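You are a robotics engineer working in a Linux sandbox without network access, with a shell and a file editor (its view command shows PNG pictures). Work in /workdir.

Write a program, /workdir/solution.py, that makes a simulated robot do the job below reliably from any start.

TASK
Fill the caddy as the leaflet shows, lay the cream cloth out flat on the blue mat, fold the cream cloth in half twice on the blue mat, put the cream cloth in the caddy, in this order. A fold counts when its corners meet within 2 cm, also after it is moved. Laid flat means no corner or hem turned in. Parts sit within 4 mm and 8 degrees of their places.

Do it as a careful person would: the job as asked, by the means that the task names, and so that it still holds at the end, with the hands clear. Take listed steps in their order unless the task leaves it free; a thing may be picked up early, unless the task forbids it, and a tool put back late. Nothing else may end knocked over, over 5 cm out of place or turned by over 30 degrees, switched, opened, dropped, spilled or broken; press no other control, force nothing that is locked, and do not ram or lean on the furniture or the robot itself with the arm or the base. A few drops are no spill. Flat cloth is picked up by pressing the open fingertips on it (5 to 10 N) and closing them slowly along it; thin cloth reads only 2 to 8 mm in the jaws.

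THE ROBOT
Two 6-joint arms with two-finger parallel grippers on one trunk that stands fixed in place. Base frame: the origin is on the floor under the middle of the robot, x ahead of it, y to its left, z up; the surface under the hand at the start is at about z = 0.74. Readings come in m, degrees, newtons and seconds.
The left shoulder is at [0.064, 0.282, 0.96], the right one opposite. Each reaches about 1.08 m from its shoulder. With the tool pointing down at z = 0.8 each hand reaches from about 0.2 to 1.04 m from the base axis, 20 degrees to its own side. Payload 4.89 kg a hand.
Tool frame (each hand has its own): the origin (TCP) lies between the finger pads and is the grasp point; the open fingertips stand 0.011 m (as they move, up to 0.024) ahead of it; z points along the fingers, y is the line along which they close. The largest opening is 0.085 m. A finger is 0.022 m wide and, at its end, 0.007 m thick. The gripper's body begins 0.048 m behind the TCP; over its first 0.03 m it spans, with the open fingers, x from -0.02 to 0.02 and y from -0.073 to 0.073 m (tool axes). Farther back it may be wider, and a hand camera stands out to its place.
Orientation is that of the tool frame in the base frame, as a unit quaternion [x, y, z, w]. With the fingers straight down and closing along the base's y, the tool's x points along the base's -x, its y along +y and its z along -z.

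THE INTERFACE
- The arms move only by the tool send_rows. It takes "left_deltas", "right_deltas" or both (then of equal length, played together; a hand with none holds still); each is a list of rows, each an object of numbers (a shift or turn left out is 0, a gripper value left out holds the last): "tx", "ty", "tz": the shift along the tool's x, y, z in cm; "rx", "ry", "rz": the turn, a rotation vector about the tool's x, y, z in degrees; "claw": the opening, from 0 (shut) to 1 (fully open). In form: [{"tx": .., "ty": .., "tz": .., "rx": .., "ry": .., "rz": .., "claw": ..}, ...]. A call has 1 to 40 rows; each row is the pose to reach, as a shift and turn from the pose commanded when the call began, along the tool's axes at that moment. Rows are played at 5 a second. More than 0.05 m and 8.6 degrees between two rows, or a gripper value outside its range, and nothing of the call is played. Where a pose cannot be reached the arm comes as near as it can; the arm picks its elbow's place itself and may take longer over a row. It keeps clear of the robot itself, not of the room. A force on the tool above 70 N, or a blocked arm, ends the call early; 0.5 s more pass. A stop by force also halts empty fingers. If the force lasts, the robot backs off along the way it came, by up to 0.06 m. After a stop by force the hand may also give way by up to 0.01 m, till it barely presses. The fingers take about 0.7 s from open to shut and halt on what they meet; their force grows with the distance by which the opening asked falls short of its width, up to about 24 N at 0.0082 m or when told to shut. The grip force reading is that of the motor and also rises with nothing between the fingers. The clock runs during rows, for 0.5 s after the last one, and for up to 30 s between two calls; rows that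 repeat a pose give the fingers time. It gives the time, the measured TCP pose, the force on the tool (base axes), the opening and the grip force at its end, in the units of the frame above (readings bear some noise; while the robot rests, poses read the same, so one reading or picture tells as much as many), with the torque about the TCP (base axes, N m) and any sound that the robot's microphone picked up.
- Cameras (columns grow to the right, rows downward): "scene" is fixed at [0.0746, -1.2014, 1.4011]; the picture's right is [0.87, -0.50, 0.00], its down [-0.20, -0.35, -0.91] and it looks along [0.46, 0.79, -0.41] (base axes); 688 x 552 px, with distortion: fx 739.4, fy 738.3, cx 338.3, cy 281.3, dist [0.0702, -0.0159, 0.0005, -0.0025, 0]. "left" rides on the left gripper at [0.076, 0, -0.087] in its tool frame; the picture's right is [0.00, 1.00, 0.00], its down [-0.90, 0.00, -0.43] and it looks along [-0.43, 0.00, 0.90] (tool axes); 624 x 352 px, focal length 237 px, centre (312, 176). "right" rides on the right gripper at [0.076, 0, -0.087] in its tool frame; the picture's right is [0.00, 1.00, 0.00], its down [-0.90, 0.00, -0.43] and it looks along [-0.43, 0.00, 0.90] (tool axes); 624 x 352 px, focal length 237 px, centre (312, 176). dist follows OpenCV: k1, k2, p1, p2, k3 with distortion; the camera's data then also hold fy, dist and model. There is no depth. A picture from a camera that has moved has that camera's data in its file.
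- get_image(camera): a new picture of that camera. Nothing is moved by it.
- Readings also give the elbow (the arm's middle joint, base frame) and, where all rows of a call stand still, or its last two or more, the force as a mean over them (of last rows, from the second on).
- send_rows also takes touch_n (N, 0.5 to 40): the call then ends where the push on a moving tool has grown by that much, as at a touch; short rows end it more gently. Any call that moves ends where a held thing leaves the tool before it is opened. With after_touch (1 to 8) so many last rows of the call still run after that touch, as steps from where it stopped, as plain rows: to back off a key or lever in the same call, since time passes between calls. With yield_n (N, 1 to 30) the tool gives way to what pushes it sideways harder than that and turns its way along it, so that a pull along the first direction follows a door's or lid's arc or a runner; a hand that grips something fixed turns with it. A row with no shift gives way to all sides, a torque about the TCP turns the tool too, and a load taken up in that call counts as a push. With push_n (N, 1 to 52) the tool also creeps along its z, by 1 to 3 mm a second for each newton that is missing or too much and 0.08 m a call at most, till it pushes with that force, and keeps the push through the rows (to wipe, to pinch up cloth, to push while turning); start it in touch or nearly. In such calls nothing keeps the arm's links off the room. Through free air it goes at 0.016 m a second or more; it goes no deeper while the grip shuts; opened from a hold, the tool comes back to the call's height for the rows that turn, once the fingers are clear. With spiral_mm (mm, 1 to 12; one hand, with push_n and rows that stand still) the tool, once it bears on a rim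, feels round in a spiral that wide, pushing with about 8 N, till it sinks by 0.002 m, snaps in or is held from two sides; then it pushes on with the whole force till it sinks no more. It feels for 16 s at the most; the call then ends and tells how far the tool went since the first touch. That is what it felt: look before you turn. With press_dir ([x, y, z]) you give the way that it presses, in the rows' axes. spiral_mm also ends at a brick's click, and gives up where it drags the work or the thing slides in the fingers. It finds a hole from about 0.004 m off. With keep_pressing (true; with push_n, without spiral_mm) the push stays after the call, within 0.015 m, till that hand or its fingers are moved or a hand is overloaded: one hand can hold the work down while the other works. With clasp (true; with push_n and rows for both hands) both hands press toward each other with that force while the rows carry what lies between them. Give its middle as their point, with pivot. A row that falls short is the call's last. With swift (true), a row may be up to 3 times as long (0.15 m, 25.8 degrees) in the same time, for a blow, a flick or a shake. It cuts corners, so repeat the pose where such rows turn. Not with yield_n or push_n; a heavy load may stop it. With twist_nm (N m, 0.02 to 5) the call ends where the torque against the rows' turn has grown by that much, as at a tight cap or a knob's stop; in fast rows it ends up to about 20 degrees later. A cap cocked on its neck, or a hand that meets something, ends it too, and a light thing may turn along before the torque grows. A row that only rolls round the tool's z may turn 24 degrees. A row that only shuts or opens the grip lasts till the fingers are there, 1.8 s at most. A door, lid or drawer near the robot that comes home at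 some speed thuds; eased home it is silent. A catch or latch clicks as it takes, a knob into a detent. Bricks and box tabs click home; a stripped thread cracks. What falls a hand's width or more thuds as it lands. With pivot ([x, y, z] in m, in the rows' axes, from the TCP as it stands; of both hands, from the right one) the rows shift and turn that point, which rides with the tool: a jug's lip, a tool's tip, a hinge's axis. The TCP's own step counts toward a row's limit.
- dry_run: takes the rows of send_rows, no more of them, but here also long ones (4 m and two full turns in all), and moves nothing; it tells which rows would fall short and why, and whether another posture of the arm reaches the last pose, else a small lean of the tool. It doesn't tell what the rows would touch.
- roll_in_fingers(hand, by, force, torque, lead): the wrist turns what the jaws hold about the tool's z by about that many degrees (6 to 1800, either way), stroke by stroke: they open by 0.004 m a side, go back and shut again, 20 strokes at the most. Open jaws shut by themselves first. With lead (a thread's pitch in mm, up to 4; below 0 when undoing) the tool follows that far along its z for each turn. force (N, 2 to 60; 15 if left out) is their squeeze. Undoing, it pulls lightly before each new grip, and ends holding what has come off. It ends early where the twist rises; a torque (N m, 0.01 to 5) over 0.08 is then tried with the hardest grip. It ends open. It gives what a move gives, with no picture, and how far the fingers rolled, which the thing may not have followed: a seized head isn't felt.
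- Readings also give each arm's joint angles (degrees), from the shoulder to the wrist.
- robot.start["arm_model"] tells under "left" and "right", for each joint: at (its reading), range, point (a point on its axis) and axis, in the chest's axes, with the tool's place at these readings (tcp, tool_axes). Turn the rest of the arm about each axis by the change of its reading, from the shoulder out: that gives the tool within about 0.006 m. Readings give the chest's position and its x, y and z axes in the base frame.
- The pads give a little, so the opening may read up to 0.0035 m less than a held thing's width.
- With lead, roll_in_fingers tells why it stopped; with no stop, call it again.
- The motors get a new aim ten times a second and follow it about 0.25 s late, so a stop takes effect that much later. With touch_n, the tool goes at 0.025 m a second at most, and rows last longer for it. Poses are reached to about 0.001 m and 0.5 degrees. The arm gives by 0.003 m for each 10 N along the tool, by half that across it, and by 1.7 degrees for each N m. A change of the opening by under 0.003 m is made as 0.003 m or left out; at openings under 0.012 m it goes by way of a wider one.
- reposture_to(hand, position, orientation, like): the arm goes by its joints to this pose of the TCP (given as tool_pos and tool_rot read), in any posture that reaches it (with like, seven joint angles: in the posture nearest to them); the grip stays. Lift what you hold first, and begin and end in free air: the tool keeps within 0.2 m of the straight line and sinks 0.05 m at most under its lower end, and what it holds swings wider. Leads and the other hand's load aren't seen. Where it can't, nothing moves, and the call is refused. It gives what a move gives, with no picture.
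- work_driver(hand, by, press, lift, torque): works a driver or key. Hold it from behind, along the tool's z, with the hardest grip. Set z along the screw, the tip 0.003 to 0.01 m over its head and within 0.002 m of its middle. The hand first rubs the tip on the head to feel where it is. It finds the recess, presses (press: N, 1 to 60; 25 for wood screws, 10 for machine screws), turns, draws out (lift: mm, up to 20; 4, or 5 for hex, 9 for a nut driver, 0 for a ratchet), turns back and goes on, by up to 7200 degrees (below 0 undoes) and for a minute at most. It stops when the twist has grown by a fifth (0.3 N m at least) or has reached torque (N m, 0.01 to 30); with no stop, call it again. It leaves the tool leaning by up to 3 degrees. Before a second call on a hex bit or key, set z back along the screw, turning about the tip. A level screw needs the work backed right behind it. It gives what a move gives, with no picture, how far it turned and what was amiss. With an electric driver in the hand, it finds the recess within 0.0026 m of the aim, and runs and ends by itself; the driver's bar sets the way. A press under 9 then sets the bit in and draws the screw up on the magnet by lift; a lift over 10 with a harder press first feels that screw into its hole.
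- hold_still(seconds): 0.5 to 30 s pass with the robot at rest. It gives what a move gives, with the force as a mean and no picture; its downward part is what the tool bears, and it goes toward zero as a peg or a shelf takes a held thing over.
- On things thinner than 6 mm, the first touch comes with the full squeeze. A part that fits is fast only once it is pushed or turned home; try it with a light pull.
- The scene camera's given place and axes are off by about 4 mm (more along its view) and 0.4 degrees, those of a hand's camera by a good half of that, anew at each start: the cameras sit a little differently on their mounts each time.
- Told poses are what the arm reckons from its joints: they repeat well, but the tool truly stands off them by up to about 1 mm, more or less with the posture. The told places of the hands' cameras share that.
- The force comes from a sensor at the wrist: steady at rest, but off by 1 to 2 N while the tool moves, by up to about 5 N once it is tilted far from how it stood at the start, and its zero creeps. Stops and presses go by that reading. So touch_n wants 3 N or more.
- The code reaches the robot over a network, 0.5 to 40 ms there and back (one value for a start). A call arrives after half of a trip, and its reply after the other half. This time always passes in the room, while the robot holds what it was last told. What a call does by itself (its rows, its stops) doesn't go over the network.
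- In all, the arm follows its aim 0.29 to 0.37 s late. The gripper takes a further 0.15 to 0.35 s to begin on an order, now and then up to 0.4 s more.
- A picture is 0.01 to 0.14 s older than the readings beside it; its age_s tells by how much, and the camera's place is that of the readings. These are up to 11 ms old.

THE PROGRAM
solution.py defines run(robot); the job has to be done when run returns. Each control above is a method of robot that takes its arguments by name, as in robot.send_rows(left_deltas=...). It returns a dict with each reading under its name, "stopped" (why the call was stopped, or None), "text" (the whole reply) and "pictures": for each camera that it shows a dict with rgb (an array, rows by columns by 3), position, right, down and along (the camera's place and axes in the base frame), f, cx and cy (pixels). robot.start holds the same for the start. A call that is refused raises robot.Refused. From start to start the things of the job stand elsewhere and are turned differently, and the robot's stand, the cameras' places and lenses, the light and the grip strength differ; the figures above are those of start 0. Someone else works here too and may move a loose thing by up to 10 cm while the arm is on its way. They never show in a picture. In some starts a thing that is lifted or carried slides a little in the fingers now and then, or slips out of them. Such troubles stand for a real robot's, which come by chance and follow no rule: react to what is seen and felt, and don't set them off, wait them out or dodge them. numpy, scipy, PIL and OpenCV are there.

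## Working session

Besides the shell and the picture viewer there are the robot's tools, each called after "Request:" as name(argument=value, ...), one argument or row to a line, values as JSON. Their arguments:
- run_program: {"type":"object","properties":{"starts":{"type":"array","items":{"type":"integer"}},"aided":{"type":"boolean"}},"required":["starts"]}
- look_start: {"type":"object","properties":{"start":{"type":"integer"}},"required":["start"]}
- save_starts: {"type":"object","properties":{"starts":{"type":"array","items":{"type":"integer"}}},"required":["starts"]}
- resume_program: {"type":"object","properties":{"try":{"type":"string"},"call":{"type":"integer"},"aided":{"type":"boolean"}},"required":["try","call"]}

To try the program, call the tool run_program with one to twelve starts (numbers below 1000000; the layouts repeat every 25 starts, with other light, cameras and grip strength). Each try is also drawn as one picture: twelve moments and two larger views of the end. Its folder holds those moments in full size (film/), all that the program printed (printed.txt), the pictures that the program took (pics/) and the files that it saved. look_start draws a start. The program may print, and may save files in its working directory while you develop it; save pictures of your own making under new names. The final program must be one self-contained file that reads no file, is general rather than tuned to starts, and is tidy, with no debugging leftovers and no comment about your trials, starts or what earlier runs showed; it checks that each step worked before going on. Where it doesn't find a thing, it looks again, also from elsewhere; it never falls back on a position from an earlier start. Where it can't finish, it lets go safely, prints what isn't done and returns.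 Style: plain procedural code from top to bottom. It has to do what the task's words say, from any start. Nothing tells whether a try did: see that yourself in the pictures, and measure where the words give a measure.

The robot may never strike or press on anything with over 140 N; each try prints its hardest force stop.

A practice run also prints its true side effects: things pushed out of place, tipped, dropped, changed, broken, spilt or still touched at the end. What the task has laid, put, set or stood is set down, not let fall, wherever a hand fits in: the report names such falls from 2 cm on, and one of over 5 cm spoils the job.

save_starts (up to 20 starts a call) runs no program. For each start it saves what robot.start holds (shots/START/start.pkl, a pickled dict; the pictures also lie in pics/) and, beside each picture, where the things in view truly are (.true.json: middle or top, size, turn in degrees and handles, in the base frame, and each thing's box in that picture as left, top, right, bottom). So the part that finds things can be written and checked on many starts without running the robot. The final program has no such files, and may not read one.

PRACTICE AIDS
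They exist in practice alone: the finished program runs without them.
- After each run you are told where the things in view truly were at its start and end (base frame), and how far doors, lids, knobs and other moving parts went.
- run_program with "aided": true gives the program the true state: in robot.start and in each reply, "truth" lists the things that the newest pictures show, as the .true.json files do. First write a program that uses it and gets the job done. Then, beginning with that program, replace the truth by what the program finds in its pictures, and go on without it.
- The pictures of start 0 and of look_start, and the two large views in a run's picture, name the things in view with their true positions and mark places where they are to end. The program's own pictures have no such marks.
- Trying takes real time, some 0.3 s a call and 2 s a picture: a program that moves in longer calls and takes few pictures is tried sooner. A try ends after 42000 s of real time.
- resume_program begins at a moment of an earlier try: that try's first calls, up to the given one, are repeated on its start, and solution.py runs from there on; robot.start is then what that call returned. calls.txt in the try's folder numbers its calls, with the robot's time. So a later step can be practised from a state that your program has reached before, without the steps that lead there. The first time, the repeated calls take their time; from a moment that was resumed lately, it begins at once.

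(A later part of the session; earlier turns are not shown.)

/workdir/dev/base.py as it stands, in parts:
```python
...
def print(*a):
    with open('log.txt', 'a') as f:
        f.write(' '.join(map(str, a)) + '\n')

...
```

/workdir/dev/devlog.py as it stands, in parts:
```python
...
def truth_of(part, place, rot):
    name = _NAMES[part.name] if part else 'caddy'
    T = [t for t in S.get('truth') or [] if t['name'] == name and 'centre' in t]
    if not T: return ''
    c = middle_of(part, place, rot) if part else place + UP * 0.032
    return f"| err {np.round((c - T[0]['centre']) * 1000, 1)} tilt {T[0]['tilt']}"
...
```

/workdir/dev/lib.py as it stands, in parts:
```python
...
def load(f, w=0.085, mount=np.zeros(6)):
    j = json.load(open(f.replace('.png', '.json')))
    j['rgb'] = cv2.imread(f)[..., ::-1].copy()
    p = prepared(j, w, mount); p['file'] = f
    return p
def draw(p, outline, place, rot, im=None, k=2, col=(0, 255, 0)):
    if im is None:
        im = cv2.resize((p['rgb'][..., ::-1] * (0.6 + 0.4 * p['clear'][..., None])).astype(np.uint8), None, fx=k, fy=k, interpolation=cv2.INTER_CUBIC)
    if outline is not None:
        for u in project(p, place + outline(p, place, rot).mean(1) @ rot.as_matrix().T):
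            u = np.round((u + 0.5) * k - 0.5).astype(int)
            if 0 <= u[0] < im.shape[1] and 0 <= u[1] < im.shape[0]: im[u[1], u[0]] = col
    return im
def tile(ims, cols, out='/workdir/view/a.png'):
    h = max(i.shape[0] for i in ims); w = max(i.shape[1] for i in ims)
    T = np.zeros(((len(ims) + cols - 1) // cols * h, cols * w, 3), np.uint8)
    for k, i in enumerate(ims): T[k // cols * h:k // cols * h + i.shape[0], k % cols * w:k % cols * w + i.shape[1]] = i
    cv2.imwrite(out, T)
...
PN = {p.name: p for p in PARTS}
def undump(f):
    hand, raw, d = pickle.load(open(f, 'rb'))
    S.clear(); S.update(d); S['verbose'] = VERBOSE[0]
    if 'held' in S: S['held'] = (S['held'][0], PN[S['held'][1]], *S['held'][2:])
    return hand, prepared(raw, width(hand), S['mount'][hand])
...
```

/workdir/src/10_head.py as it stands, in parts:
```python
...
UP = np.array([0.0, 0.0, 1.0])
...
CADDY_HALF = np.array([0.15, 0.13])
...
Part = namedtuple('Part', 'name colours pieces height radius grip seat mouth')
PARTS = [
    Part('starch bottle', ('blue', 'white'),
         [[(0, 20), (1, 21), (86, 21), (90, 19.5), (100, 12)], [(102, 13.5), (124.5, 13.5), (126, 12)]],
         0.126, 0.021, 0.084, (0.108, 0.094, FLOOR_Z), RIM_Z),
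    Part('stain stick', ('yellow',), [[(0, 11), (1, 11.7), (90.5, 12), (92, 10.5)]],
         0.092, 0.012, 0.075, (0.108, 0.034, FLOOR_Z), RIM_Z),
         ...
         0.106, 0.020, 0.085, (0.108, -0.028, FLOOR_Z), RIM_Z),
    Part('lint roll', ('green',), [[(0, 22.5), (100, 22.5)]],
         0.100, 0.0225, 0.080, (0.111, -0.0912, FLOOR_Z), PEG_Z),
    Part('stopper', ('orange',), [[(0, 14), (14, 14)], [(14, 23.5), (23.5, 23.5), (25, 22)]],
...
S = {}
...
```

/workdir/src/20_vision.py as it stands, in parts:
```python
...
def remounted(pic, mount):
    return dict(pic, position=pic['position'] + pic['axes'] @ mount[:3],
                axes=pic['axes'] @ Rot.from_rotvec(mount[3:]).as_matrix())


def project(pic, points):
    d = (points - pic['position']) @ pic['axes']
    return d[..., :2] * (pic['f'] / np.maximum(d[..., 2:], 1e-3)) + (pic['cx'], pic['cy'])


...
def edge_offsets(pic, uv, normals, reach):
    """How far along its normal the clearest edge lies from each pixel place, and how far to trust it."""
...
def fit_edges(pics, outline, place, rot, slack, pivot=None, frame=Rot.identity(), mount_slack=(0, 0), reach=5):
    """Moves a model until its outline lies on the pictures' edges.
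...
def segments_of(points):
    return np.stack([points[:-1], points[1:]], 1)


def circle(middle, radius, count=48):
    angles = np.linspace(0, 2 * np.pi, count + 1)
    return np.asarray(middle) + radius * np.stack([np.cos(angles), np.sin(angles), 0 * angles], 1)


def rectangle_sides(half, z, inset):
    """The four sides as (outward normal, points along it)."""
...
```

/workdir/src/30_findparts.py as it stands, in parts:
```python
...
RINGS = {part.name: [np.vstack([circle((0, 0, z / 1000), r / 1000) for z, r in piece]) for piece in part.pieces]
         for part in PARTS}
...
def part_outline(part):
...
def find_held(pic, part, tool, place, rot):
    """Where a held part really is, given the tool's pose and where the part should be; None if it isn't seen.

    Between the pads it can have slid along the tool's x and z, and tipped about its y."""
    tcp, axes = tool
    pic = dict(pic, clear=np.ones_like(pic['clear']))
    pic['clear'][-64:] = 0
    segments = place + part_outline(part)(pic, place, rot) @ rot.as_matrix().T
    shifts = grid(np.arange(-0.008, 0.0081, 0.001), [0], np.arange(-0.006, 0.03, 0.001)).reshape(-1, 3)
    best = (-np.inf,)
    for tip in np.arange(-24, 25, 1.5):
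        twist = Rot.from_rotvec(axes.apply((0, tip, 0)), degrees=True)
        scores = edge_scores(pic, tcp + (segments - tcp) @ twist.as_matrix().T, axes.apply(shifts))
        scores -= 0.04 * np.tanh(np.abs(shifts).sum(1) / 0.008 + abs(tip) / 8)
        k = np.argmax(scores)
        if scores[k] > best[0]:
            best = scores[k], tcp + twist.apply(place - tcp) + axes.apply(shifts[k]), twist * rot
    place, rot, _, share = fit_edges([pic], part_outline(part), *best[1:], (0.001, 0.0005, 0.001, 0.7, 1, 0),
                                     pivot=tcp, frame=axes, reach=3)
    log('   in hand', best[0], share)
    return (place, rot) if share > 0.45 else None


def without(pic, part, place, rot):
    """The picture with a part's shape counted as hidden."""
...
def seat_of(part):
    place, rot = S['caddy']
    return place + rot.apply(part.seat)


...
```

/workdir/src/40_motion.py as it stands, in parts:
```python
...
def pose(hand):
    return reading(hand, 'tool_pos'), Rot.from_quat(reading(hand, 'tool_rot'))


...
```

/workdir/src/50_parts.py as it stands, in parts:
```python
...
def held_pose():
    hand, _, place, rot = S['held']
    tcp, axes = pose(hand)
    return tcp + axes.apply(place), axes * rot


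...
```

```bash
cd /workdir; head -92 runs/030_start0/log.txt | grep -v " saw " | cut -c1-170; cat runs/030_*/log.txt | grep TROUBLE | cut -c8-70 | sed 's/\[.*//' | sort | uniq -c
```

```text
  21.6 calibrated right [ 0.2865 -0.129  -1.313 ] [0.2321 0.0666 0.1082] 0.8514 [ 0.66   -0.4756  0.74  ]
  29.8 mat [ 0.6759 -0.1053  0.744 ] leaflet [ 0.9359 -0.1373  0.74  ] 0
  40.0 calibrated left [-1.1436  0.1605 -2.1519] [0.2151 0.0094 0.3665] 0.7872 [ 0.676 -0.105  0.744]
  43.3 PART starch bottle
  43.3   grip left [0.7642 0.1445 0.824 ] z [ 0.  0. -1.] yaw 45 room 0.04172
  47.0   close [0.7638 0.1456 0.74  ] shift [-0.0003  0.0012  0.    ] axis [0.0009 0.0002 1.    ] | err [0.9 0.7 0. ] tilt 0
  54.4   width 0.0405 22.9
  56.3   carry 0.02
  59.4    in hand 0.3876 0.7569
  59.4   held [ 0.2433  0.7879 -1.3925] [0.0171 0.0306 0.9994] | err [ 2.6  2.4 -1.1] tilt 1
  62.2   set [ 0.0004  0.0006 -0.0004]
  64.7   grip right [ 0.6763 -0.0847  0.828 ] z [ 0.  0. -1.] yaw 45 room 0.1761
  68.4   close [ 0.6748 -0.0865  0.744 ] shift [-0.0014 -0.0021 -0.    ] axis [-0.     -0.0031  1.    ] | err [-0.2 -0.7 -0. ] tilt 0
  75.8   width 0.0405 23.5
  75.8   carry 0.02
  80.4    in hand 0.4518 0.7318
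  80.4   held [ 0.4358  0.5993 -2.0277] [-0.0015  0.034   0.9994] | err [ 0.7  1.9 -2.6] tilt 0
  80.4   caddy [0.3972 0.0075 0.    ] 0.8677 | err [ 0.4 -0.5  0. ] tilt 0
  85.5   down True -0.001398 [0.  1.  1.3] [0.03 0.09 0.01]
  89.4 seated? starch bottle 0.51589465
  89.4   in | err [ 1.3 -0.4  0. ] tilt 0
  89.4 PART stain stick
  89.4   grip left [0.6959 0.3352 0.815 ] z [ 0.  0. -1.] yaw 45 room 0.065
  94.1   close [0.6963 0.3352 0.74  ] shift [ 0.0002  0.0001 -0.    ] axis [-0.0046  0.0028  1.    ] | err [ 0.1  1.3 -1. ] tilt 1
  99.6   width 0.0235 23.2
 101.5   carry 0.02
 105.8    in hand 0.6204 0.5357
 105.8   held [ 0.4167 -0.0024  0.7218] [0.0035 0.0115 0.9999] | err [ 1.2  1.6 -0.5] tilt 0
 108.6   set [0.0007 0.     0.0002]
 111.3   grip right [ 0.6766 -0.0853  0.819 ] z [ 0.  0. -1.] yaw 45 room 0.1754
 115.4   close [ 0.6754 -0.0868  0.744 ] shift [-0.0011 -0.0015  0.    ] axis [-0.0005 -0.0003  1.    ] | err [-0.6 -0.8  0. ] tilt 0
 121.0   width 0.024 24.0
 121.0   carry 0.02
 126.0    in hand 0.5549 0.7091
 126.0   held [-0.7438  0.5527 -0.7683] [0.0161 0.0032 0.9999] | err [ 0.6  0.5 -0.8] tilt 1
 126.0   caddy [0.1383 0.3253 0.    ] 0.8938 | err [ 0.6 -0.2  0. ] tilt 0
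 131.1   down True -0.00127 [ 0.7 -0.9  0.8] [0.11 0.08 0.01]
 135.4 seated? stain stick 0.67857915
 135.4   in | err [0.6 0.7 0. ] tilt 0
 135.4 PART clothes brush
 135.4   grip left [0.9375 0.2967 0.825 ] z [ 0.183   0.183  -0.9659] yaw 45 room 0.03268
 139.4   close [0.9377 0.2963 0.74  ] shift [-0.0001 -0.0004  0.    ] axis [-0.0025 -0.001   1.    ] | err [-0.4  0.2 -0. ] tilt 0
 145.3   width 0.0383 23.4
 149.2   carry 0.045
 154.1    in hand 0.3682 0.5806
 154.1   held [0.0776 0.0682 1.5029] [-0.0019  0.0048  1.    ] | err [-0.1  0.   1. ] tilt 0
 156.7   set [-0.0002 -0.0004  0.0018]
 159.2   grip right [ 0.6756 -0.0857  0.829 ] z [ 0.  0. -1.] yaw 45 room 0.1746
 163.1   close [ 0.675  -0.0871  0.744 ] shift [-0.0008 -0.0013 -0.    ] axis [-0.0021  0.0013  1.    ] | err [-1.2 -1.  -0. ] tilt 0
 168.9   width 0.0383 23.0
 168.9   carry 0.02
 174.1    in hand 0.4624 0.6446
 174.1   held [-0.5382  0.2785  0.4271] [ 0.0073 -0.0142  0.9999] | err [-0.5 -1.5  0.4] tilt 0
 174.1   caddy [-0.5081 -0.2872  0.    ] 0.8256 | err [ 0.1 -0.5  0. ] tilt 0
 179.2   down True 0.0002013 [0.3 0.  1.4] [-0.03 -0.03  0.01]
 183.3 seated? clothes brush 0.46777308
 183.3   in | err [ 0.1 -1.4  0. ] tilt 0
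 183.3 PART lint roll
 183.3   grip left [0.8729 0.2115 0.82  ] z [ 0.  0. -1.] yaw 45 room 0.054
 187.9   close [0.8719 0.2123 0.7403] shift [-0.0006  0.001   0.0003] axis [0.0053 0.005  1.    ] | err [0.2 1.5 0.3] tilt 0
 194.4   width 0.0424 23.4
 196.3   carry 0.02
 200.2    in hand 0.5132 0.7557
 200.2   held [ 2.0458  2.118  -9.658 ] [-0.0154 -0.0063  0.9999] | err [ 2.   2.1 -8.8] tilt 0
 203.5   set [ 0.0007  0.0001 -0.0092]
 206.2   grip right [ 0.6765 -0.0852  0.824 ] z [ 0.  0. -1.] yaw 45 room 0.1754
 210.2   close [ 0.6734 -0.0886  0.7443] shift [-0.003  -0.0032  0.0003] axis [0.0038 0.0034 1.    ] | err [-0.4 -0.5  0.3] tilt 0
 217.1   width 0.0424 23.4
 217.1   carry 0.02
 222.8    in hand 0.5709 0.7293
 222.8   held [ -0.1775   3.7904 -11.3496] [ 0.0036 -0.0203  0.9998] | err [  0.3   2.3 -11.4] tilt 0
 222.8   caddy [-0.1006 -0.056   0.    ] 0.71 | err [-0.  -0.6  0. ] tilt 0
 227.2   down True 0.04096 [-0.3 -1.   0.3] [ 0.01 -0.12  0.01]
 230.0    in hand 0.5994 0.7481
 230.0   held [-0.5755  3.4535 -0.8937] [ 0.0108 -0.0452  0.9989] | err [ -0.1   2.3 -12.3] tilt 2
 230.0   caddy [-0.101  0.256  0.   ] 0.6939 | err [-0.1 -0.3  0. ] tilt 0
 234.4   down True 0.03991 [-1.2  0.8  1.8] [-0.02 -0.12  0.02]
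 237.4    in hand 0.5966 0.6899
 237.4   held [0.0237 2.0919 0.2184] [ 0.0039 -0.025   0.9997] | err [ -0.2   2.1 -12. ] tilt 1
 237.4   caddy [ 0.1611 -0.295   0.    ] 0.7525 | err [ 0.  -0.6  0. ] tilt 0
 241.9   down True 0.03998 [-0.1 -0.5  0.8] [0.   0.11 0.02]
 244.9    in hand 0.5869 0.712
 244.9   held [ 0.0305  2.3863 -0.1066] [-0.0009 -0.0286  0.9996] | err [  0.4   2.3 -12.3] tilt 1
 244.9   caddy [-0.0637  0.0841  0.    ] 0.75 | err [-0.  -0.5  0. ] tilt 0
 249.3   down True 0.0399 [-0.2  0.   1.2] [0.02 0.07 0.02]
 252.3    in hand 0.5733 0.6929
 252.3   held [0.1632 0.5244 0.1678] [ 0.0014 -0.012   0.9999] | err [  0.1   1.4 -11.9] tilt 0
      1 TROUBLE stopped in row 11 (right hand): the held thing left the
      1 TROUBLE stopped in row 22 (right hand): the held thing left the
      1 TROUBLE stopped in row 7 (right hand): the held thing left the 
     10 TROUBLE the caddy has been moved 
      1 TROUBLE the lint roll did not meet the mat 
     30 TROUBLE the lint roll does not go in 
```

```bash
cd /workdir
for s in 0 5 23; do awk '/green lint roll stop/,/orange stopper stop/' runs/027_start$s/log.txt | grep -A9 "right grip" | grep -v "^\[\]" | cut -c1-200 | tail -7; done; grep -h -B3 -A8 "held thing" runs/030_*/log.txt | cut -c1-170
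cat > dev/t7.py <<'E'
exec(open('/workdir/dev/lib.py').read())
ims=[]
for f in sys.argv[1:]:
    hand,p=undump(f); part=S['held'][1]
    r=find_held(p,part,pose(hand),*held_pose()); p['clear'][:]=1
    im=draw(p,part_outline(part),*held_pose(),k=2,col=(0,0,255))
    if r: draw(p,part_outline(part),*r,im=im); print(f,(r[0]-held_pose()[0])*1000,r[1].apply(UP),truth_of(part,*r))
    ims.append(im[150:,430:820])
tile(ims,5)
E
ls runs/030_start0/d0[0-4]*held* ; python3 dev/t7.py $(ls runs/030_start0/d*held* | head -10)
```

```text
    green lint roll [0.769, -0.568, 0.871] tilt 0 yaw 37.0 [0.821, 0.921]
    touch 165.3 l: w0.0705 g0.0 z0.97 Fz-0.2 r: w0.0432 g23.4 z0.8768 Fz1.3 stopped in row 5 (right hand): the force on the tool changed by as much as was asked; the commanded pose now lies on the row
    above seat 0.05280000000000007 [1.5, 0.1, 1.3] [0.02, 0.11, 0.01]
["stopped in row 5 (right hand): the force on the tool changed by as much as was asked; the commanded pose now lies on the row's line, as far along as the tool got"]
    spiral 176.7 l: w0.0705 g0.0 z0.97 Fz-0.3 r: w0.0435 g23.9 z0.8229 Fz0.5 
['the right tool went since the first touch: [0.0001, 0.0019, -0.054]']
    push 179.0 l: w0.0705 g0.0 z0.9702 Fz-0.3 r: w0.0435 g24.0 z0.8201 Fz16.1 
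    green lint roll [0.722, -0.567, 0.866] tilt 0 yaw 37.0 [0.816, 0.916]
    touch 148.1 l: w0.0699 g0.1 z0.9707 Fz0.3 r: w0.0429 g30.4 z0.878 Fz0.1 stopped in row 5 (right hand): the force on the tool changed by as much as was asked; the commanded pose now lies on the row
    above seat 0.05400000000000005 [1.6, -0.2, 0.1] [0.03, -0.03, 0.0]
["stopped in row 5 (right hand): the force on the tool changed by as much as was asked; the commanded pose now lies on the row's line, as far along as the tool got"]
    spiral 158.3 l: w0.0699 g0.1 z0.9708 Fz0.6 r: w0.0435 g30.8 z0.8357 Fz7.2 
['the right tool went since the first touch: [-0.0004, 0.0024, -0.0422]']
    push 160.5 l: w0.0699 g0.1 z0.9709 Fz0.4 r: w0.0432 g30.6 z0.8202 Fz12.7 
    green lint roll [0.768, -0.62, 0.866] tilt 0 yaw -178.0 [0.816, 0.917]
    touch 186.8 l: w0.07 g0.2 z0.9701 Fz-0.3 r: w0.0424 g37.0 z0.8778 Fz1.4 stopped in row 5 (right hand): the force on the tool changed by as much as was asked; the commanded pose now lies on the row
    above seat 0.05380000000000007 [-0.4, 0.0, 1.4] [0.02, -0.09, 0.02]
["stopped in row 5 (right hand): the force on the tool changed by as much as was asked; the commanded pose now lies on the row's line, as far along as the tool got"]
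    spiral 204.1 l: w0.07 g0.1 z0.9701 Fz-0.1 r: w0.0424 g36.5 z0.8607 Fz2.2 
['the right tool went since the first touch: [0.0007, 0.0003, -0.0173]']
    push 206.4 l: w0.07 g0.1 z0.9702 Fz-0.3 r: w0.0424 g36.4 z0.8454 Fz10.9 
 203.9   close [ 0.6217 -0.0848  0.7443] shift [-0.0021 -0.0014  0.0003] axis [0.0037 0.0034 1.    ] | err [-0.2  0.3  0.3] tilt 0
 209.4   width 0.042 30.5
 209.4   carry 0.02
 211.4 TROUBLE stopped in row 7 (right hand): the held thing left the tool; the commanded pose is now the measured one [array([0.5617, 0.2757, 0.9811]), array([ 0.6254, -
 217.1   saw lint roll [ 0.6205 -0.0851  0.744 ] [0.0012 0.0013 1.    ]
 217.1   grip right [ 0.6206 -0.085   0.824 ] z [ 0.  0. -1.] yaw 45 room 0.1745
 220.6   close [ 0.6208 -0.0852  0.7443] shift [ 0.0004 -0.      0.0002] axis [0.0037 0.0035 1.    ] | err [-0.1  1.   0.3] tilt 0
 226.2   width 0.0408 30.5
 226.2   carry 0.02
 231.8    in hand 0.5775 0.7536
 231.8   held [  0.1445   3.4208 -11.5736] [-0.0026 -0.0015  1.    ] | err [  0.6   3.5 -11.9] tilt 0
 231.8   caddy [-0.1295 -0.0216  0.    ] 0.6505 | err [0.3 0.7 0. ] tilt 0
--
 699.3   caddy [ 0.291  -0.4176  0.    ] 0.79 | err [0.  0.3 0. ] tilt 0
 703.6   down True 0.03955 [-1.5  0.2  0.6] [ 0.14 -0.12  0.03]
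 705.9   carry 0.07
 710.7 TROUBLE stopped in row 22 (right hand): the held thing left the tool; the commanded pose is now the measured one [array([0.5998, 0.2972, 0.9798]), array([ 0.6248, 
 715.6   saw lint roll [ 0.6348 -0.1402  0.744 ] [ 0.0018 -0.003   1.    ]
 715.6   grip right [ 0.6349 -0.1404  0.824 ] z [ 0.  0. -1.] yaw 45 room 0.124
 719.1   close [ 0.6354 -0.1411  0.7443] shift [ 0.0007 -0.0006  0.0002] axis [0.0041 0.0039 1.    ] | err [-0.4  0.1  0.3] tilt 0
 725.1   width 0.042 30.6
 725.1   carry 0.02
 727.9 TROUBLE stopped in row 11 (right hand): the held thing left the tool; the commanded pose is now the measured one [array([0.6001, 0.2966, 0.9798]), array([ 0.6412, 
 734.2   saw lint roll [ 0.6396 -0.2629  0.744 ] [0.0012 0.0014 1.    ]
 734.2   grip right [ 0.6396 -0.2628  0.824 ] z [ 0.  0. -1.] yaw 45 room 0.04409
 737.7   close [ 0.6398 -0.2633  0.7443] shift [ 0.0004 -0.0003  0.0002] axis [0.0044 0.0022 1.    ] | err [0.  0.8 0.3] tilt 0
 743.8   width 0.0429 30.6
 743.8   carry 0.02
 748.3    in hand 0.5975 0.6619
 748.3   held [ -0.2084   3.7339 -10.6595] [-0.0017 -0.0154  0.9999] | err [  0.7   3.4 -10.9] tilt 0
 748.3   caddy [ 0.3047 -0.0183  0.    ] 0.71 | err [0.3 0.2 0. ] tilt 0
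runs/030_start0/d015_look_at_held.pkl
runs/030_start0/d017_look_at_held.pkl
runs/030_start0/d020_look_at_held.pkl
runs/030_start0/d022_look_at_held.pkl
runs/030_start0/d025_look_at_held.pkl
runs/030_start0/d027_look_at_held.pkl
runs/030_start0/d030_look_at_held.pkl
runs/030_start0/d032_look_at_held.pkl
runs/030_start0/d033_look_at_held.pkl
runs/030_start0/d034_look_at_held.pkl
runs/030_start0/d035_look_at_held.pkl
runs/030_start0/d036_look_at_held.pkl
runs/030_start0/d037_look_at_held.pkl
runs/030_start0/d038_look_at_held.pkl
runs/030_start0/d039_look_at_held.pkl
runs/030_start0/d040_look_at_held.pkl
runs/030_start0/d042_look_at_held.pkl
runs/030_start0/d043_look_at_held.pkl
runs/030_start0/d044_look_at_held.pkl
runs/030_start0/d045_look_at_held.pkl
runs/030_start0/d046_look_at_held.pkl
runs/030_start0/d047_look_at_held.pkl
runs/030_start0/d048_look_at_held.pkl
runs/030_start0/d049_look_at_held.pkl
runs/030_start0/d015_look_at_held.pkl [ 0.2433  0.7879 -1.3925] [0.0171 0.0306 0.9994] | err [ 2.6  2.4 -1.1] tilt 1
runs/030_start0/d017_look_at_held.pkl [ 0.4358  0.5993 -2.0277] [-0.0015  0.034   0.9994] | err [ 0.7  1.9 -2.6] tilt 0
runs/030_start0/d020_look_at_held.pkl [ 0.4167 -0.0024  0.7218] [0.0035 0.0115 0.9999] | err [ 1.2  1.6 -0.5] tilt 0
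runs/030_start0/d022_look_at_held.pkl [-0.7438  0.5527 -0.7683] [0.0161 0.0032 0.9999] | err [ 0.6  0.5 -0.8] tilt 1
runs/030_start0/d025_look_at_held.pkl [0.0776 0.0682 1.5029] [-0.0019  0.0048  1.    ] | err [-0.1  0.   1. ] tilt 0
runs/030_start0/d027_look_at_held.pkl [-0.5382  0.2785  0.4271] [ 0.0073 -0.0142  0.9999] | err [-0.5 -1.5  0.4] tilt 0
runs/030_start0/d030_look_at_held.pkl [ 2.0458  2.118  -9.658 ] [-0.0154 -0.0063  0.9999] | err [ 2.   2.1 -8.8] tilt 0
runs/030_start0/d032_look_at_held.pkl [ -0.1775   3.7904 -11.3496] [ 0.0036 -0.0203  0.9998] | err [  0.3   2.3 -11.4] tilt 0
runs/030_start0/d033_look_at_held.pkl [-0.5755  3.4535 -0.8937] [ 0.0108 -0.0452  0.9989] | err [ -0.1   2.3 -12.3] tilt 2
runs/030_start0/d034_look_at_held.pkl [0.0237 2.0919 0.2184] [ 0.0039 -0.025   0.9997] | err [ -0.2   2.1 -12. ] tilt 1
```

View /workdir/view/a.png

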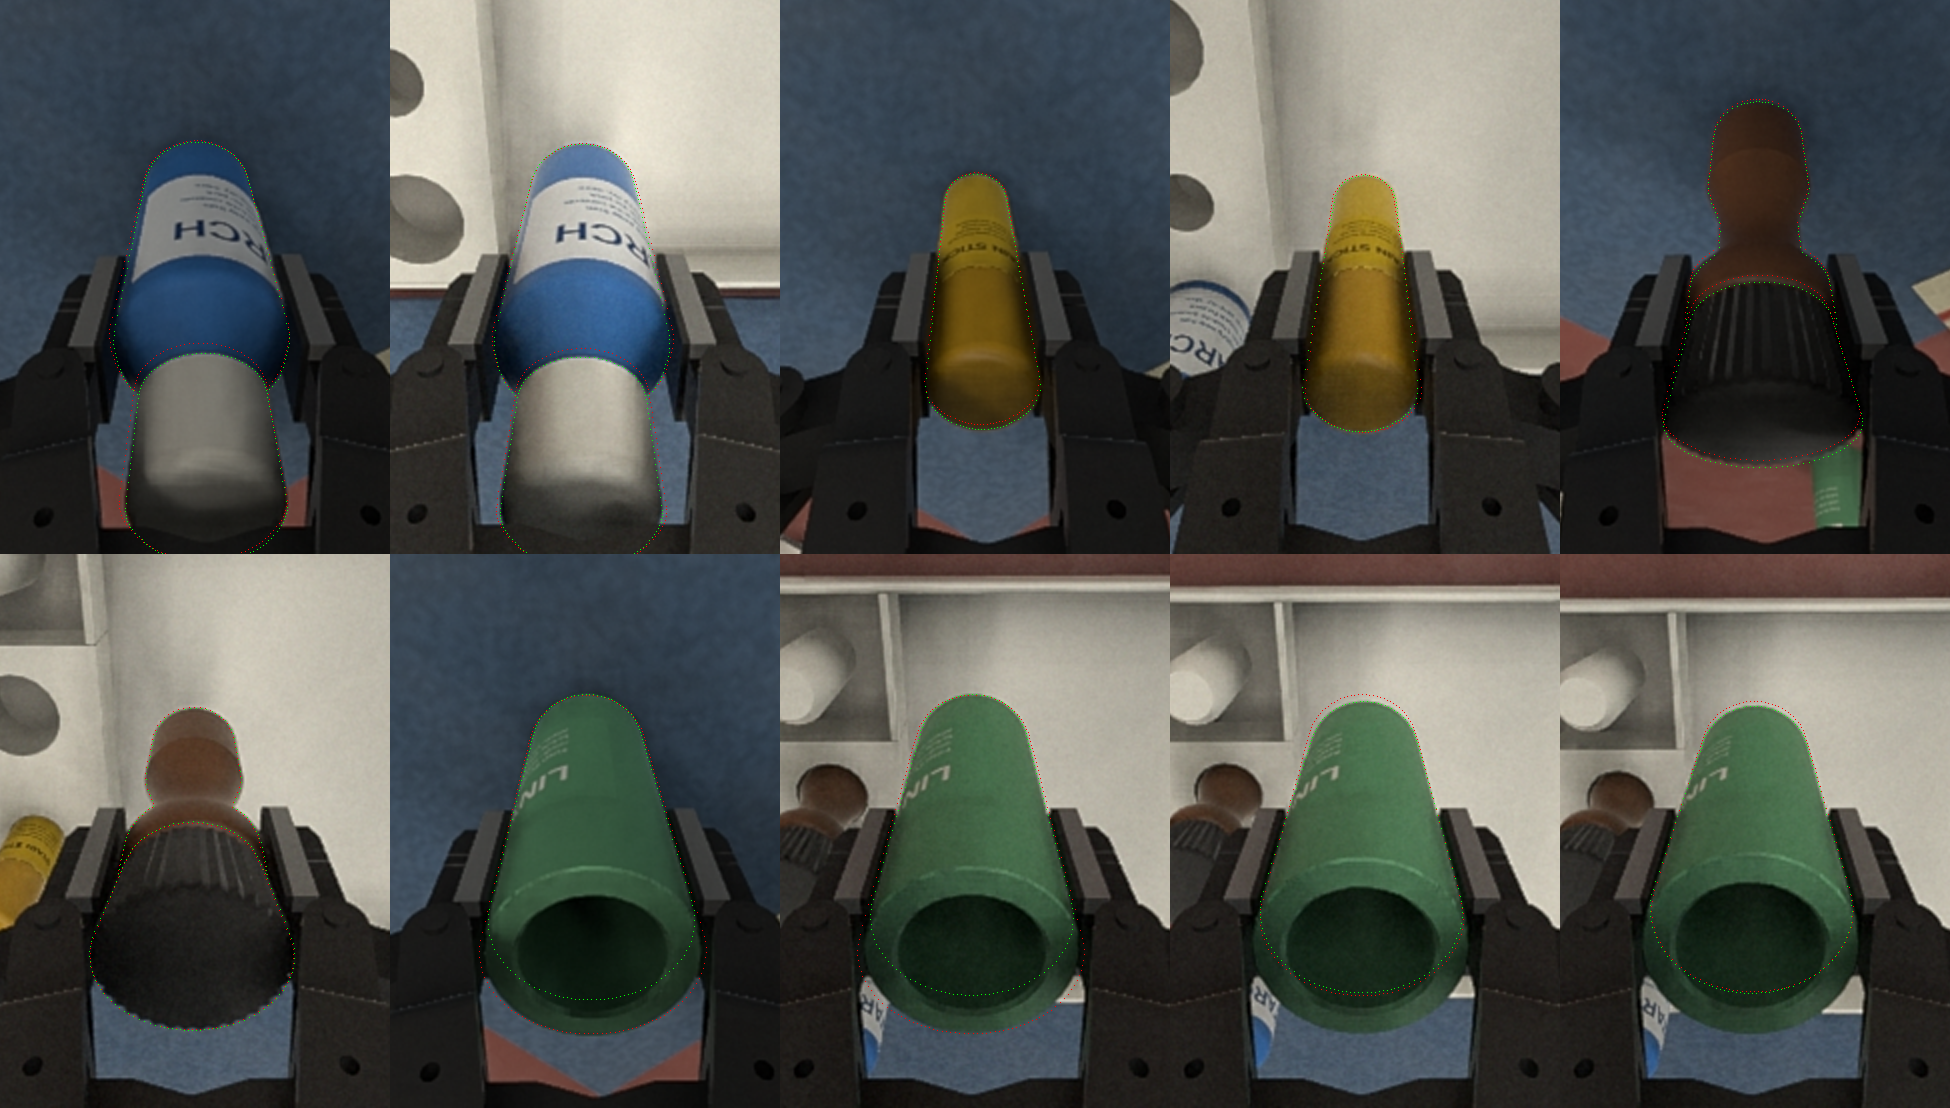

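```bash
cd /workdir; sed -i "s/Part('lint roll', ('green',), \[\[(0, 22.5), (100, 22.5)\]\],/Part('lint roll', ('green',), [[(0, 22), (98.5, 22), (100, 21)], [(99.9, 15.5), (100, 15.5)]],/; s/0.100, 0.0225, 0.080/0.100, 0.022, 0.080/" src/10_head.py; python3 dev/t7.py runs/030_start{0,3,5,21}/d03[01234]*held* | cut -c1-150 | head -16; for s in 0 3 5 21; do echo $s $(grep "  caddy" runs/030_start$s/log.txt | head -6 | sed 's/.*\] \(0\.[0-9]*\) |.*/\1/'); done; grep -h "  down" runs/030_*/log.txt | awk '$4<0.02' | cut -c1-60 | head -20
```

```text
runs/030_start0/d030_look_at_held.pkl [-0.0672 -0.0519 -1.6763] [-0.0003  0.0112  0.9999] | err [ 0.6  0.8 -0.9] tilt 0
runs/030_start0/d032_look_at_held.pkl [-0.0296  0.4866 -2.4738] [0.002  0.0042 1.    ] | err [ 0.3  0.2 -2.5] tilt 0
runs/030_start0/d033_look_at_held.pkl [-0.337   0.0322  7.9872] [ 0.0076 -0.0138  0.9999] | err [ 0.   0.4 -3.3] tilt 2
runs/030_start0/d034_look_at_held.pkl [ 0.1263 -0.9432  8.9016] [0.0018 0.0035 1.    ] | err [-0.2  0.5 -3.3] tilt 1
runs/030_start3/d031_look_at_held.pkl [-0.2068 -0.5463 -1.0837] [ 0.0033 -0.      1.    ] | err [-0.1  0.4 -0.8] tilt 1
runs/030_start3/d033_look_at_held.pkl [ 0.3011  1.4211 -3.0179] [-0.0095  0.0046  0.9999] | err [-0.1  1.6 -2.7] tilt 1
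runs/030_start3/d034_look_at_held.pkl [-0.1842 -1.6453  7.9427] [0.0042 0.0121 0.9999] | err [ 0.5  2.5 -4.2] tilt 0
runs/030_start5/d030_look_at_held.pkl [ 0.0221 -0.5741 -1.8341] [0.002  0.0031 1.    ] | err [ 0.8  0.4 -1.2] tilt 0
runs/030_start5/d034_look_at_held.pkl [ 0.3189  0.5589 -2.905 ] [-0.006   0.0138  0.9999] | err [ 0.6  1.4 -3.2] tilt 0
runs/030_start21/d031_look_at_held.pkl [ 1.066  -0.1526 -0.6492] [ 0.0218 -0.0078  0.9997] | err [-0.2  0.6 -0.4] tilt 0
runs/030_start21/d033_look_at_held.pkl [ 0.1828  0.9084 -2.7285] [-0.0052  0.0041  1.    ] | err [ 0.2  0.8 -2.2] tilt 0
runs/030_start21/d034_look_at_held.pkl [-0.0803 -0.4163  6.7622] [ 0.0032 -0.0168  0.9999] | err [-0.1  0.9 -3.2] tilt 2
0 0.8677 0.8938 0.8256 0.71 0.6939 0.7525
3 0.8289 0.8239 0.7487 0.7053 0.6022 0.551
5 0.8919 0.8797 0.7208 0.6505 0.7708 0.7723
21 0.8032 0.8418 0.7755 0.66 0.6042 0.6699
  85.5   down True -0.001398 [0.  1.  1.3] [0.03 0.09 0.01]
 131.1   down True -0.00127 [ 0.7 -0.9  0.8] [0.11 0.08 0.01
 179.2   down True 0.0002013 [0.3 0.  1.4] [-0.03 -0.03  0.0
  90.3   down True -0.001866 [0.2 0.5 1.2] [0.1  0.06 0.01]
 139.1   down True 0.0004046 [0.2 0.1 0.2] [-0.01  0.    0. 
 185.2   down True 1.139e-05 [0.  0.4 1.1] [-0.02  0.01  0.0
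  88.0   down True -0.002682 [0.2 0.7 0.6] [0.06 0.04 0.02]
 134.4   down True 0.000223 [ 0.7 -0.6  1.3] [0.01 0.06 0.01
 180.9   down True 0.0003047 [ 0.5 -0.4  1.6] [0.05 0.13 0.0
  84.7   down True -0.001967 [0.  0.4 1. ] [ 0.03 -0.01  0.0
 129.2   down True -0.0004782 [0.  0.3 1.2] [-0.05  0.02  0.
 173.5   down True 0.0001934 [ 0.7  0.3 -0.5] [-0.05  0.08  
```

```bash
cd /workdir; cat > dev/t8.py <<'E'
exec(open('/workdir/dev/lib.py').read())
ims=[]
for f in sys.argv[1:]:
    hand,p=undump(f); part=S['held'][1]
    p=without(p,part,*held_pose())
    for seated in PARTS[:min(S['filled'], 3)]: p = without(p, seated, seat_of(seated), Rot.identity())
    r=fit_edges([p], caddy_outline, *S['caddy'], (0.002, 0.002, 0, 0, 0, 0.5), reach=7); print(f,r[3],(r[0]-S['caddy'][0])*1000)
    ims.append(draw(p,caddy_outline,*r[:2],k=2)[:500,200:1100])
tile(ims,2)
E
python3 dev/t8.py $(for s in 0 3 5 21; do ls runs/030_start$s/d*held* | sed -n 9p; done)
```

```text
runs/030_start0/d033_look_at_held.pkl 0.7244897959183674 [-0.128   0.1845  0.    ]
runs/030_start3/d034_look_at_held.pkl 0.5416666666666666 [-0.2399  0.038   0.    ]
runs/030_start5/d035_look_at_held.pkl 0.7653061224489796 [-0.3689 -0.2263  0.    ]
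runs/030_start21/d034_look_at_held.pkl 0.6666666666666666 [ 0.2039 -0.0975  0.    ]
```

View /workdir/view/a.png

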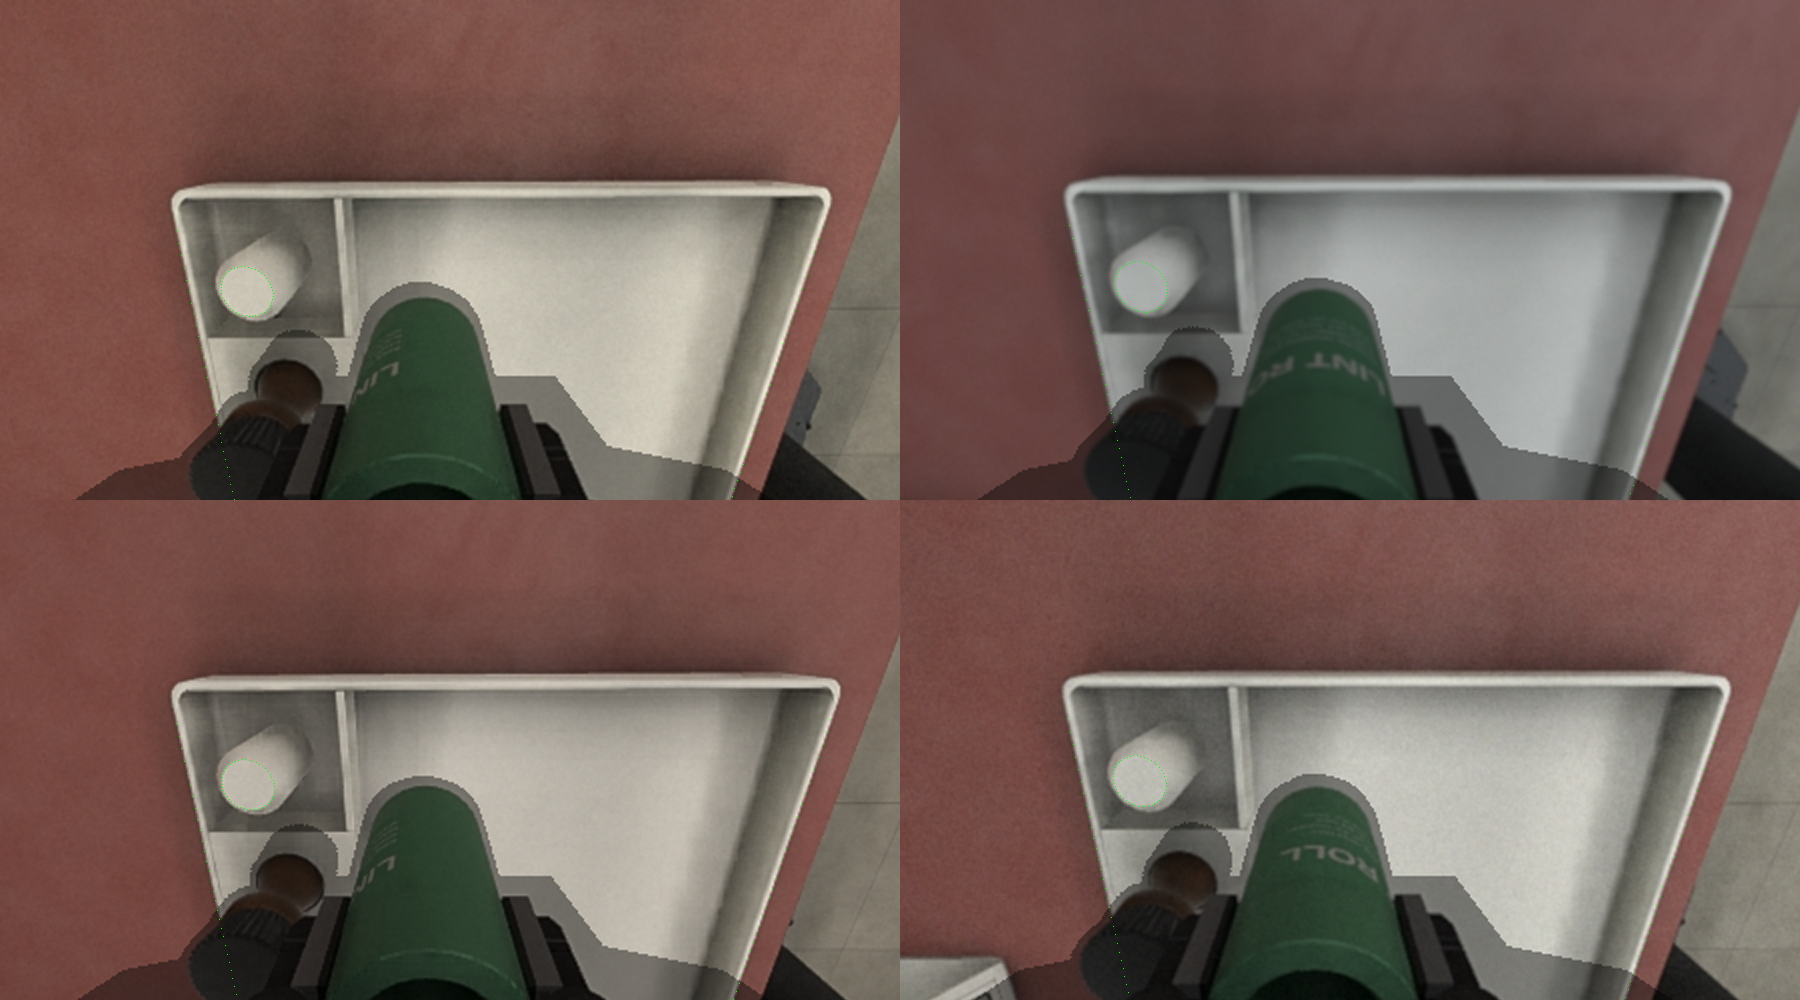

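```bash
cd /workdir; cat > dev/t9.py <<'E'
exec(open('/workdir/dev/lib.py').read())
from scipy.optimize import minimize
D={}
for s in (0,3,5,21):
    seen=set()
    for f in sorted(glob.glob(f'runs/030_start{s}/d*held*')):
        hand,raw,d=pickle.load(open(f,'rb')); key=(hand,d['held'][1])
        if key in seen: continue
        seen.add(key); hand,p=undump(f); p['clear'][:]=1; p['clear'][-(64 if key[1]=='starch bottle' else 28):]=0
        D.setdefault(key[1],[]).append((p,held_pose(),pose(hand),hand))
def setp(part,pieces): RINGS[part.name]=[np.vstack([circle((0,0,z/1000),r/1000) for z,r in pc]) for pc in pieces]
M={'starch bottle':(lambda x:[[(0,x[0]-x[1]),(x[1],x[0]),(x[2],x[0]),(x[2]+5,x[3]),(100,12)],[(x[4],x[5]),(124.5,x[5]),(126,12)]],[21,1,86,19,102,13.5]),
 'stain stick':(lambda x:[[(0,x[0]-x[1]),(x[1],x[0]),(x[2]-x[4],x[3]),(x[2],x[3]-x[4])]],[11.7,1,92,12,1.5]),
 'clothes brush':(lambda x:[[(0,x[0]-x[1]),(x[1],x[0]),(x[2],x[0]),(45,x[3])],[(45,x[3]),(62,x[3])],[(62,x[3]),(x[4],x[5]),(x[6],x[5])],[(x[6],x[7]),(x[8],x[9])]],[16.3,1,30,11.5,72,18,82,17,106,20]),
 'lint roll':(lambda x:[[(0,x[0]-x[4]),(x[4],x[0]),(100-x[1],x[0]),(100,x[0]-x[1])],[(x[2]-.1,x[3]),(x[2],x[3])]],[22,1.5,100,15.5,1])}
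for name,L in D.items():
    part=PN[name]; F,x=M[name]; x=np.array(x,float)
    def cost(x):
        setp(part,F(x)); c=0
        for (p,_,_,_),(pl,r) in zip(L,poses):
            sg=pl+part_outline(part)(p,pl,r)@r.as_matrix().T; e=project(p,sg); al=e[:,1]-e[:,0]; Ln=np.linalg.norm(al,axis=1); n=al[:,::-1]*(1,-1)/np.maximum(Ln,1e-6)[:,None]
            off,tr=edge_offsets(p,e.mean(1),n,3); c+=-(tr*Ln/(1+(off/.7)**2)).sum()/Ln.sum()
        return c/len(L)
    for it in range(3):
        setp(part,F(x))
        poses=[fit_edges([p],part_outline(part),*h,(.0007,.0005,.00005,.3,.1,0),pivot=t[0],frame=t[1],reach=3)[:2] for p,h,t,_ in L]
        c0=cost(x)
        for k in range(len(x)):
            for st in (.6,.2):
                for sg in (1,-1):
                    while True:
                        y=x.copy(); y[k]+=sg*st; c=cost(y)
                        if c<c0-2e-4 and y[k]>0: x,c0=y,c
                        else: break
    print(name,np.round(x,1),round(c0,3)); setp(part,F(x))
    for p,h,t,hand in L:
        r=find_held(p,part,t,*h); print('   ',hand,np.round(t[1].inv().apply(r[0]-h[0])*1000,1),np.round((t[1].inv()*r[1]*h[1].inv()*t[1]).as_rotvec(degrees=True),1))
E
timeout 550 python3 dev/t9.py
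```

```text
starch bottle [ 20.8   0.2  84.8  19.2 104.   13.3] -0.436
    left [-0.5  0.5 -0.1] [ 0.  -0.1 -0. ]
    right [-0.3 -0.3  0.2] [ 0.1 -0.  -0. ]
    left [-0.7 -0.3  0.2] [ 0.1 -0.1  0. ]
    right [-1.8 -0.5  1.1] [ 0.4  0.1 -0. ]
    left [-0.   0.3 -0. ] [ 0.1 -0.1 -0. ]
    right [-0.7 -0.5  1.1] [ 0.1  0.1 -0. ]
    left [-0.6  0.2 -0.4] [-0.1 -0.  -0. ]
    right [-0.9 -1.   0.3] [ 0.3 -0.1 -0. ]
stain stick [11.7  1.  92.  12.   1.5] -0.467
    left [-0.3 -0.3 -0.7] [ 0.3  0.3 -0. ]
    right [-0.5  0.7  0.8] [-0.9  0.2  0. ]
    left [ 0.9  0.2 -3.3] [-0.3 -1.6  0. ]Traceback (most recent call last):
  File "/workdir/dev/t9.py", line 37, in <module>
    r=find_held(p,part,t,*h); print('   ',hand,np.round(t[1].inv().apply(r[0]-h[0])*1000,1),np.round((t[1].inv()*r[1]*h[1].inv()*t[1]).as_rotvec(degrees=True),1))
                                                                         ~^^^
TypeError: 'NoneType' object is not subscriptable
```

```bash
cd /workdir; cat > dev/t10.py <<'E'
exec(open('/workdir/dev/lib.py').read())
for s in (0,3,5,21):
    fs=sorted(glob.glob(f'runs/030_start{s}/d*held*')); hand,p=undump(fs[1]); mount=S['mount']['right']; cad=S['caddy']
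    P=[]
    for f in sorted(glob.glob(f'runs/030_start{s}/d*calibrate*'))[:5]:
        P.append(remounted(undump(f)[1],mount))
    P+=[undump(f)[1] for f in fs[8:11]]
    out=[]
    for r in (14,14.5,15,15.5):
        peg=Part('peg',(),0,.0637,0,0,0,0); RINGS['peg']=[np.vstack([circle((0,0,z/1000),q/1000) for z,q in ((25,r),(57.7,r),(63.7,11))])]
        o=lambda pic,a,b:(lambda g:g[np.abs(g[:,:,2]-.025).max(1)>1e-4])(part_outline(peg)(pic,a,b))
        a=fit_edges(P,o,cad[0]+cad[1].apply((.111,-.0912,0)),Rot.identity(),(.002,.002,0,0,0,0),reach=3)
        out.append((r,np.round(cad[1].inv().apply(a[0]-cad[0])[:2]*1000,1).tolist(),round(a[3],2)))
    print(s,out)
    for k,(n,run) in enumerate(rectangle_sides(CADDY_HALF,0,.015)):
        V=[q for q in P if n@(cad[1].inv().apply(q['position']-cad[0])-run[0])>0.0]
        if V:
            b=fit_edges(V,lambda *_:segments_of(run),*cad,(*np.abs(n[:2])*.002,0,0,0,0),reach=3); print('  lower side',n,(b[0]-cad[0])*1000,len(V),b[3])
E
python3 dev/t10.py
```

```text
0 [(14, [112.3, -91.6], 0.51), (14.5, [111.6, -91.7], 0.48), (15, [110.9, -91.4], 0.82), (15.5, [110.9, -91.1], 0.88)]
  lower side [1. 0. 0.] [0.1583 0.     0.    ] 1 0.9743589743589743
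  lower side [-0. -1. -0.] [ 0.     -0.0487  0.    ] 3 0.8547008547008547
3 [(14, [112.1, -91.6], 0.37), (14.5, [111.7, -91.3], 0.45), (15, [110.6, -91.5], 0.63), (15.5, [110.8, -91.2], 0.71)]
  lower side [1. 0. 0.] [0.2122 0.     0.    ] 1 0.6153846153846154
  lower side [-0. -1. -0.] [0.     0.0526 0.    ] 3 0.811965811965812
5 [(14, [110.6, -90.1], 0.42), (14.5, [110.2, -91.4], 0.5), (15, [111.0, -91.6], 0.81), (15.5, [111.1, -91.3], 0.84)]
  lower side [1. 0. 0.] [0.1905 0.     0.    ] 1 0.868421052631579
  lower side [-0. -1. -0.] [ 0.     -0.3605  0.    ] 3 0.8803418803418803
21 [(14, [112.4, -91.2], 0.44), (14.5, [111.9, -91.5], 0.49), (15, [111.0, -91.5], 0.83), (15.5, [111.0, -91.3], 0.86)]
  lower side [1. 0. 0.] [0.1305 0.     0.    ] 1 0.7631578947368421
  lower side [-0. -1. -0.] [ 0.     -0.0013  0.    ] 3 0.7521367521367521
```

```bash
cd /workdir; python3 - <<'E'
f='src/30_findparts.py'; s=open(f).read()
s=s.replace('''    pic = dict(pic, clear=np.ones_like(pic['clear']))
    pic['clear'][-64:] = 0
''','''    pic = dict(pic, clear=np.ones_like(pic['clear']))
    in_shade = project(pic, tcp + axes.apply((-0.5 * part.radius, 0, -0.028)))[1]
    pic['clear'][int(in_shade if part.height - part.grip > 0.028 else -28):] = 0
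''').replace("if share > 0.45 else None\n\n\ndef without","if share > 0.3 else None\n\n\ndef without")
open(f,'w').write(s)
f='dev/t9.py'; s=open(f).read()
s=s.replace("""'stain stick':(lambda x:[[(0,x[0]-x[1]),(x[1],x[0]),(x[2]-x[4],x[3]),(x[2],x[3]-x[4])]],[11.7,1,92,12,1.5])""","""'stain stick':(lambda x:[[(0,x[0]-x[1]),(x[1],x[0]),(x[5],x[0])],[(x[5],x[3]),(x[2]-x[4],x[3]),(x[2],x[3]-x[4])]],[11.5,1,92,12,1.5,64])""")
s=s.replace("    part=PN[name];","    if name=='starch bottle': continue\n    part=PN[name];")
open(f,'w').write(s)
E
timeout 570 python3 dev/t9.py
```

```text
stain stick [11.7  1.8 92.2 12.2  1.5 63.2] -0.451
    left [ 0.2 -0.2 -1.2] [ 0.2  0.1 -0. ]
    right [-0.2  0.7  0.5] [-0.9 -0.2 -0. ]
    left [ 0.1  0.3 -0.2] [-0.2  0.3  0. ]
    right [-1.9 -0.2  1.2] [ 0.1 -0.4  0. ]
    left [0.  0.4 0.1] [-0.5  0.6  0. ]
    right [-0.8 -0.2  0.6] [0. 0. 0.]
    left [ 0.1  0.1 -0.7] [-0.2  0.1  0. ]
    right [-0.6  0.3  0.7] [-0.5 -0.2  0. ]
clothes brush [ 16.5   3.6  32.   11.7  72.6  17.8  81.8  17.2 105.6  20.4] -0.51
    left [ 0.6 -0.  -0.9] [0.3 1.7 0. ]
    right [0.2 0.6 0.1] [-0.3 -0.  -0. ]
    left [ 0.9 -0.1 -1.5] [-0.1 -0.1 -0. ]
    right [-0.9  0.4  0.2] [-0.2 -0.6 -0. ]
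    left [ 0.7  0.1 -1.6] [-0.3 -0.  -0. ]
    right [-0.  -0.1  0. ] [ 0.2 -0.1  0. ]
    left [ 1.5  0.6 -1.6] [-0.3 -0.1  0. ]
    right [0.1 0.1 0. ] [-0.2 -0.1 -0. ]
lint roll [21.8  0.1 99.6 15.5  0.2] -0.513
    left [ 0.7  0.  -0.4] [-0. -0.  0.]
    right [0.2 0.1 0.6] [ 0.  0. -0.]
    left [ 1.3 -0.3 -1.1] [-0.1 -0.1 -0. ]
    right [-0.9 -0.3  1.2] [ 0.2 -0.1 -0. ]
    left [ 1.2 -0.4 -0.1] [ 0.1 -0.  -0. ]
    right [-0.3 -0.3  0.4] [ 0.3 -0.3 -0. ]
    left [-0.6  0.1 -0. ] [0.1 0.4 0. ]
    right [-0.5 -0.2  0.8] [ 0.2 -0.3  0. ]
```

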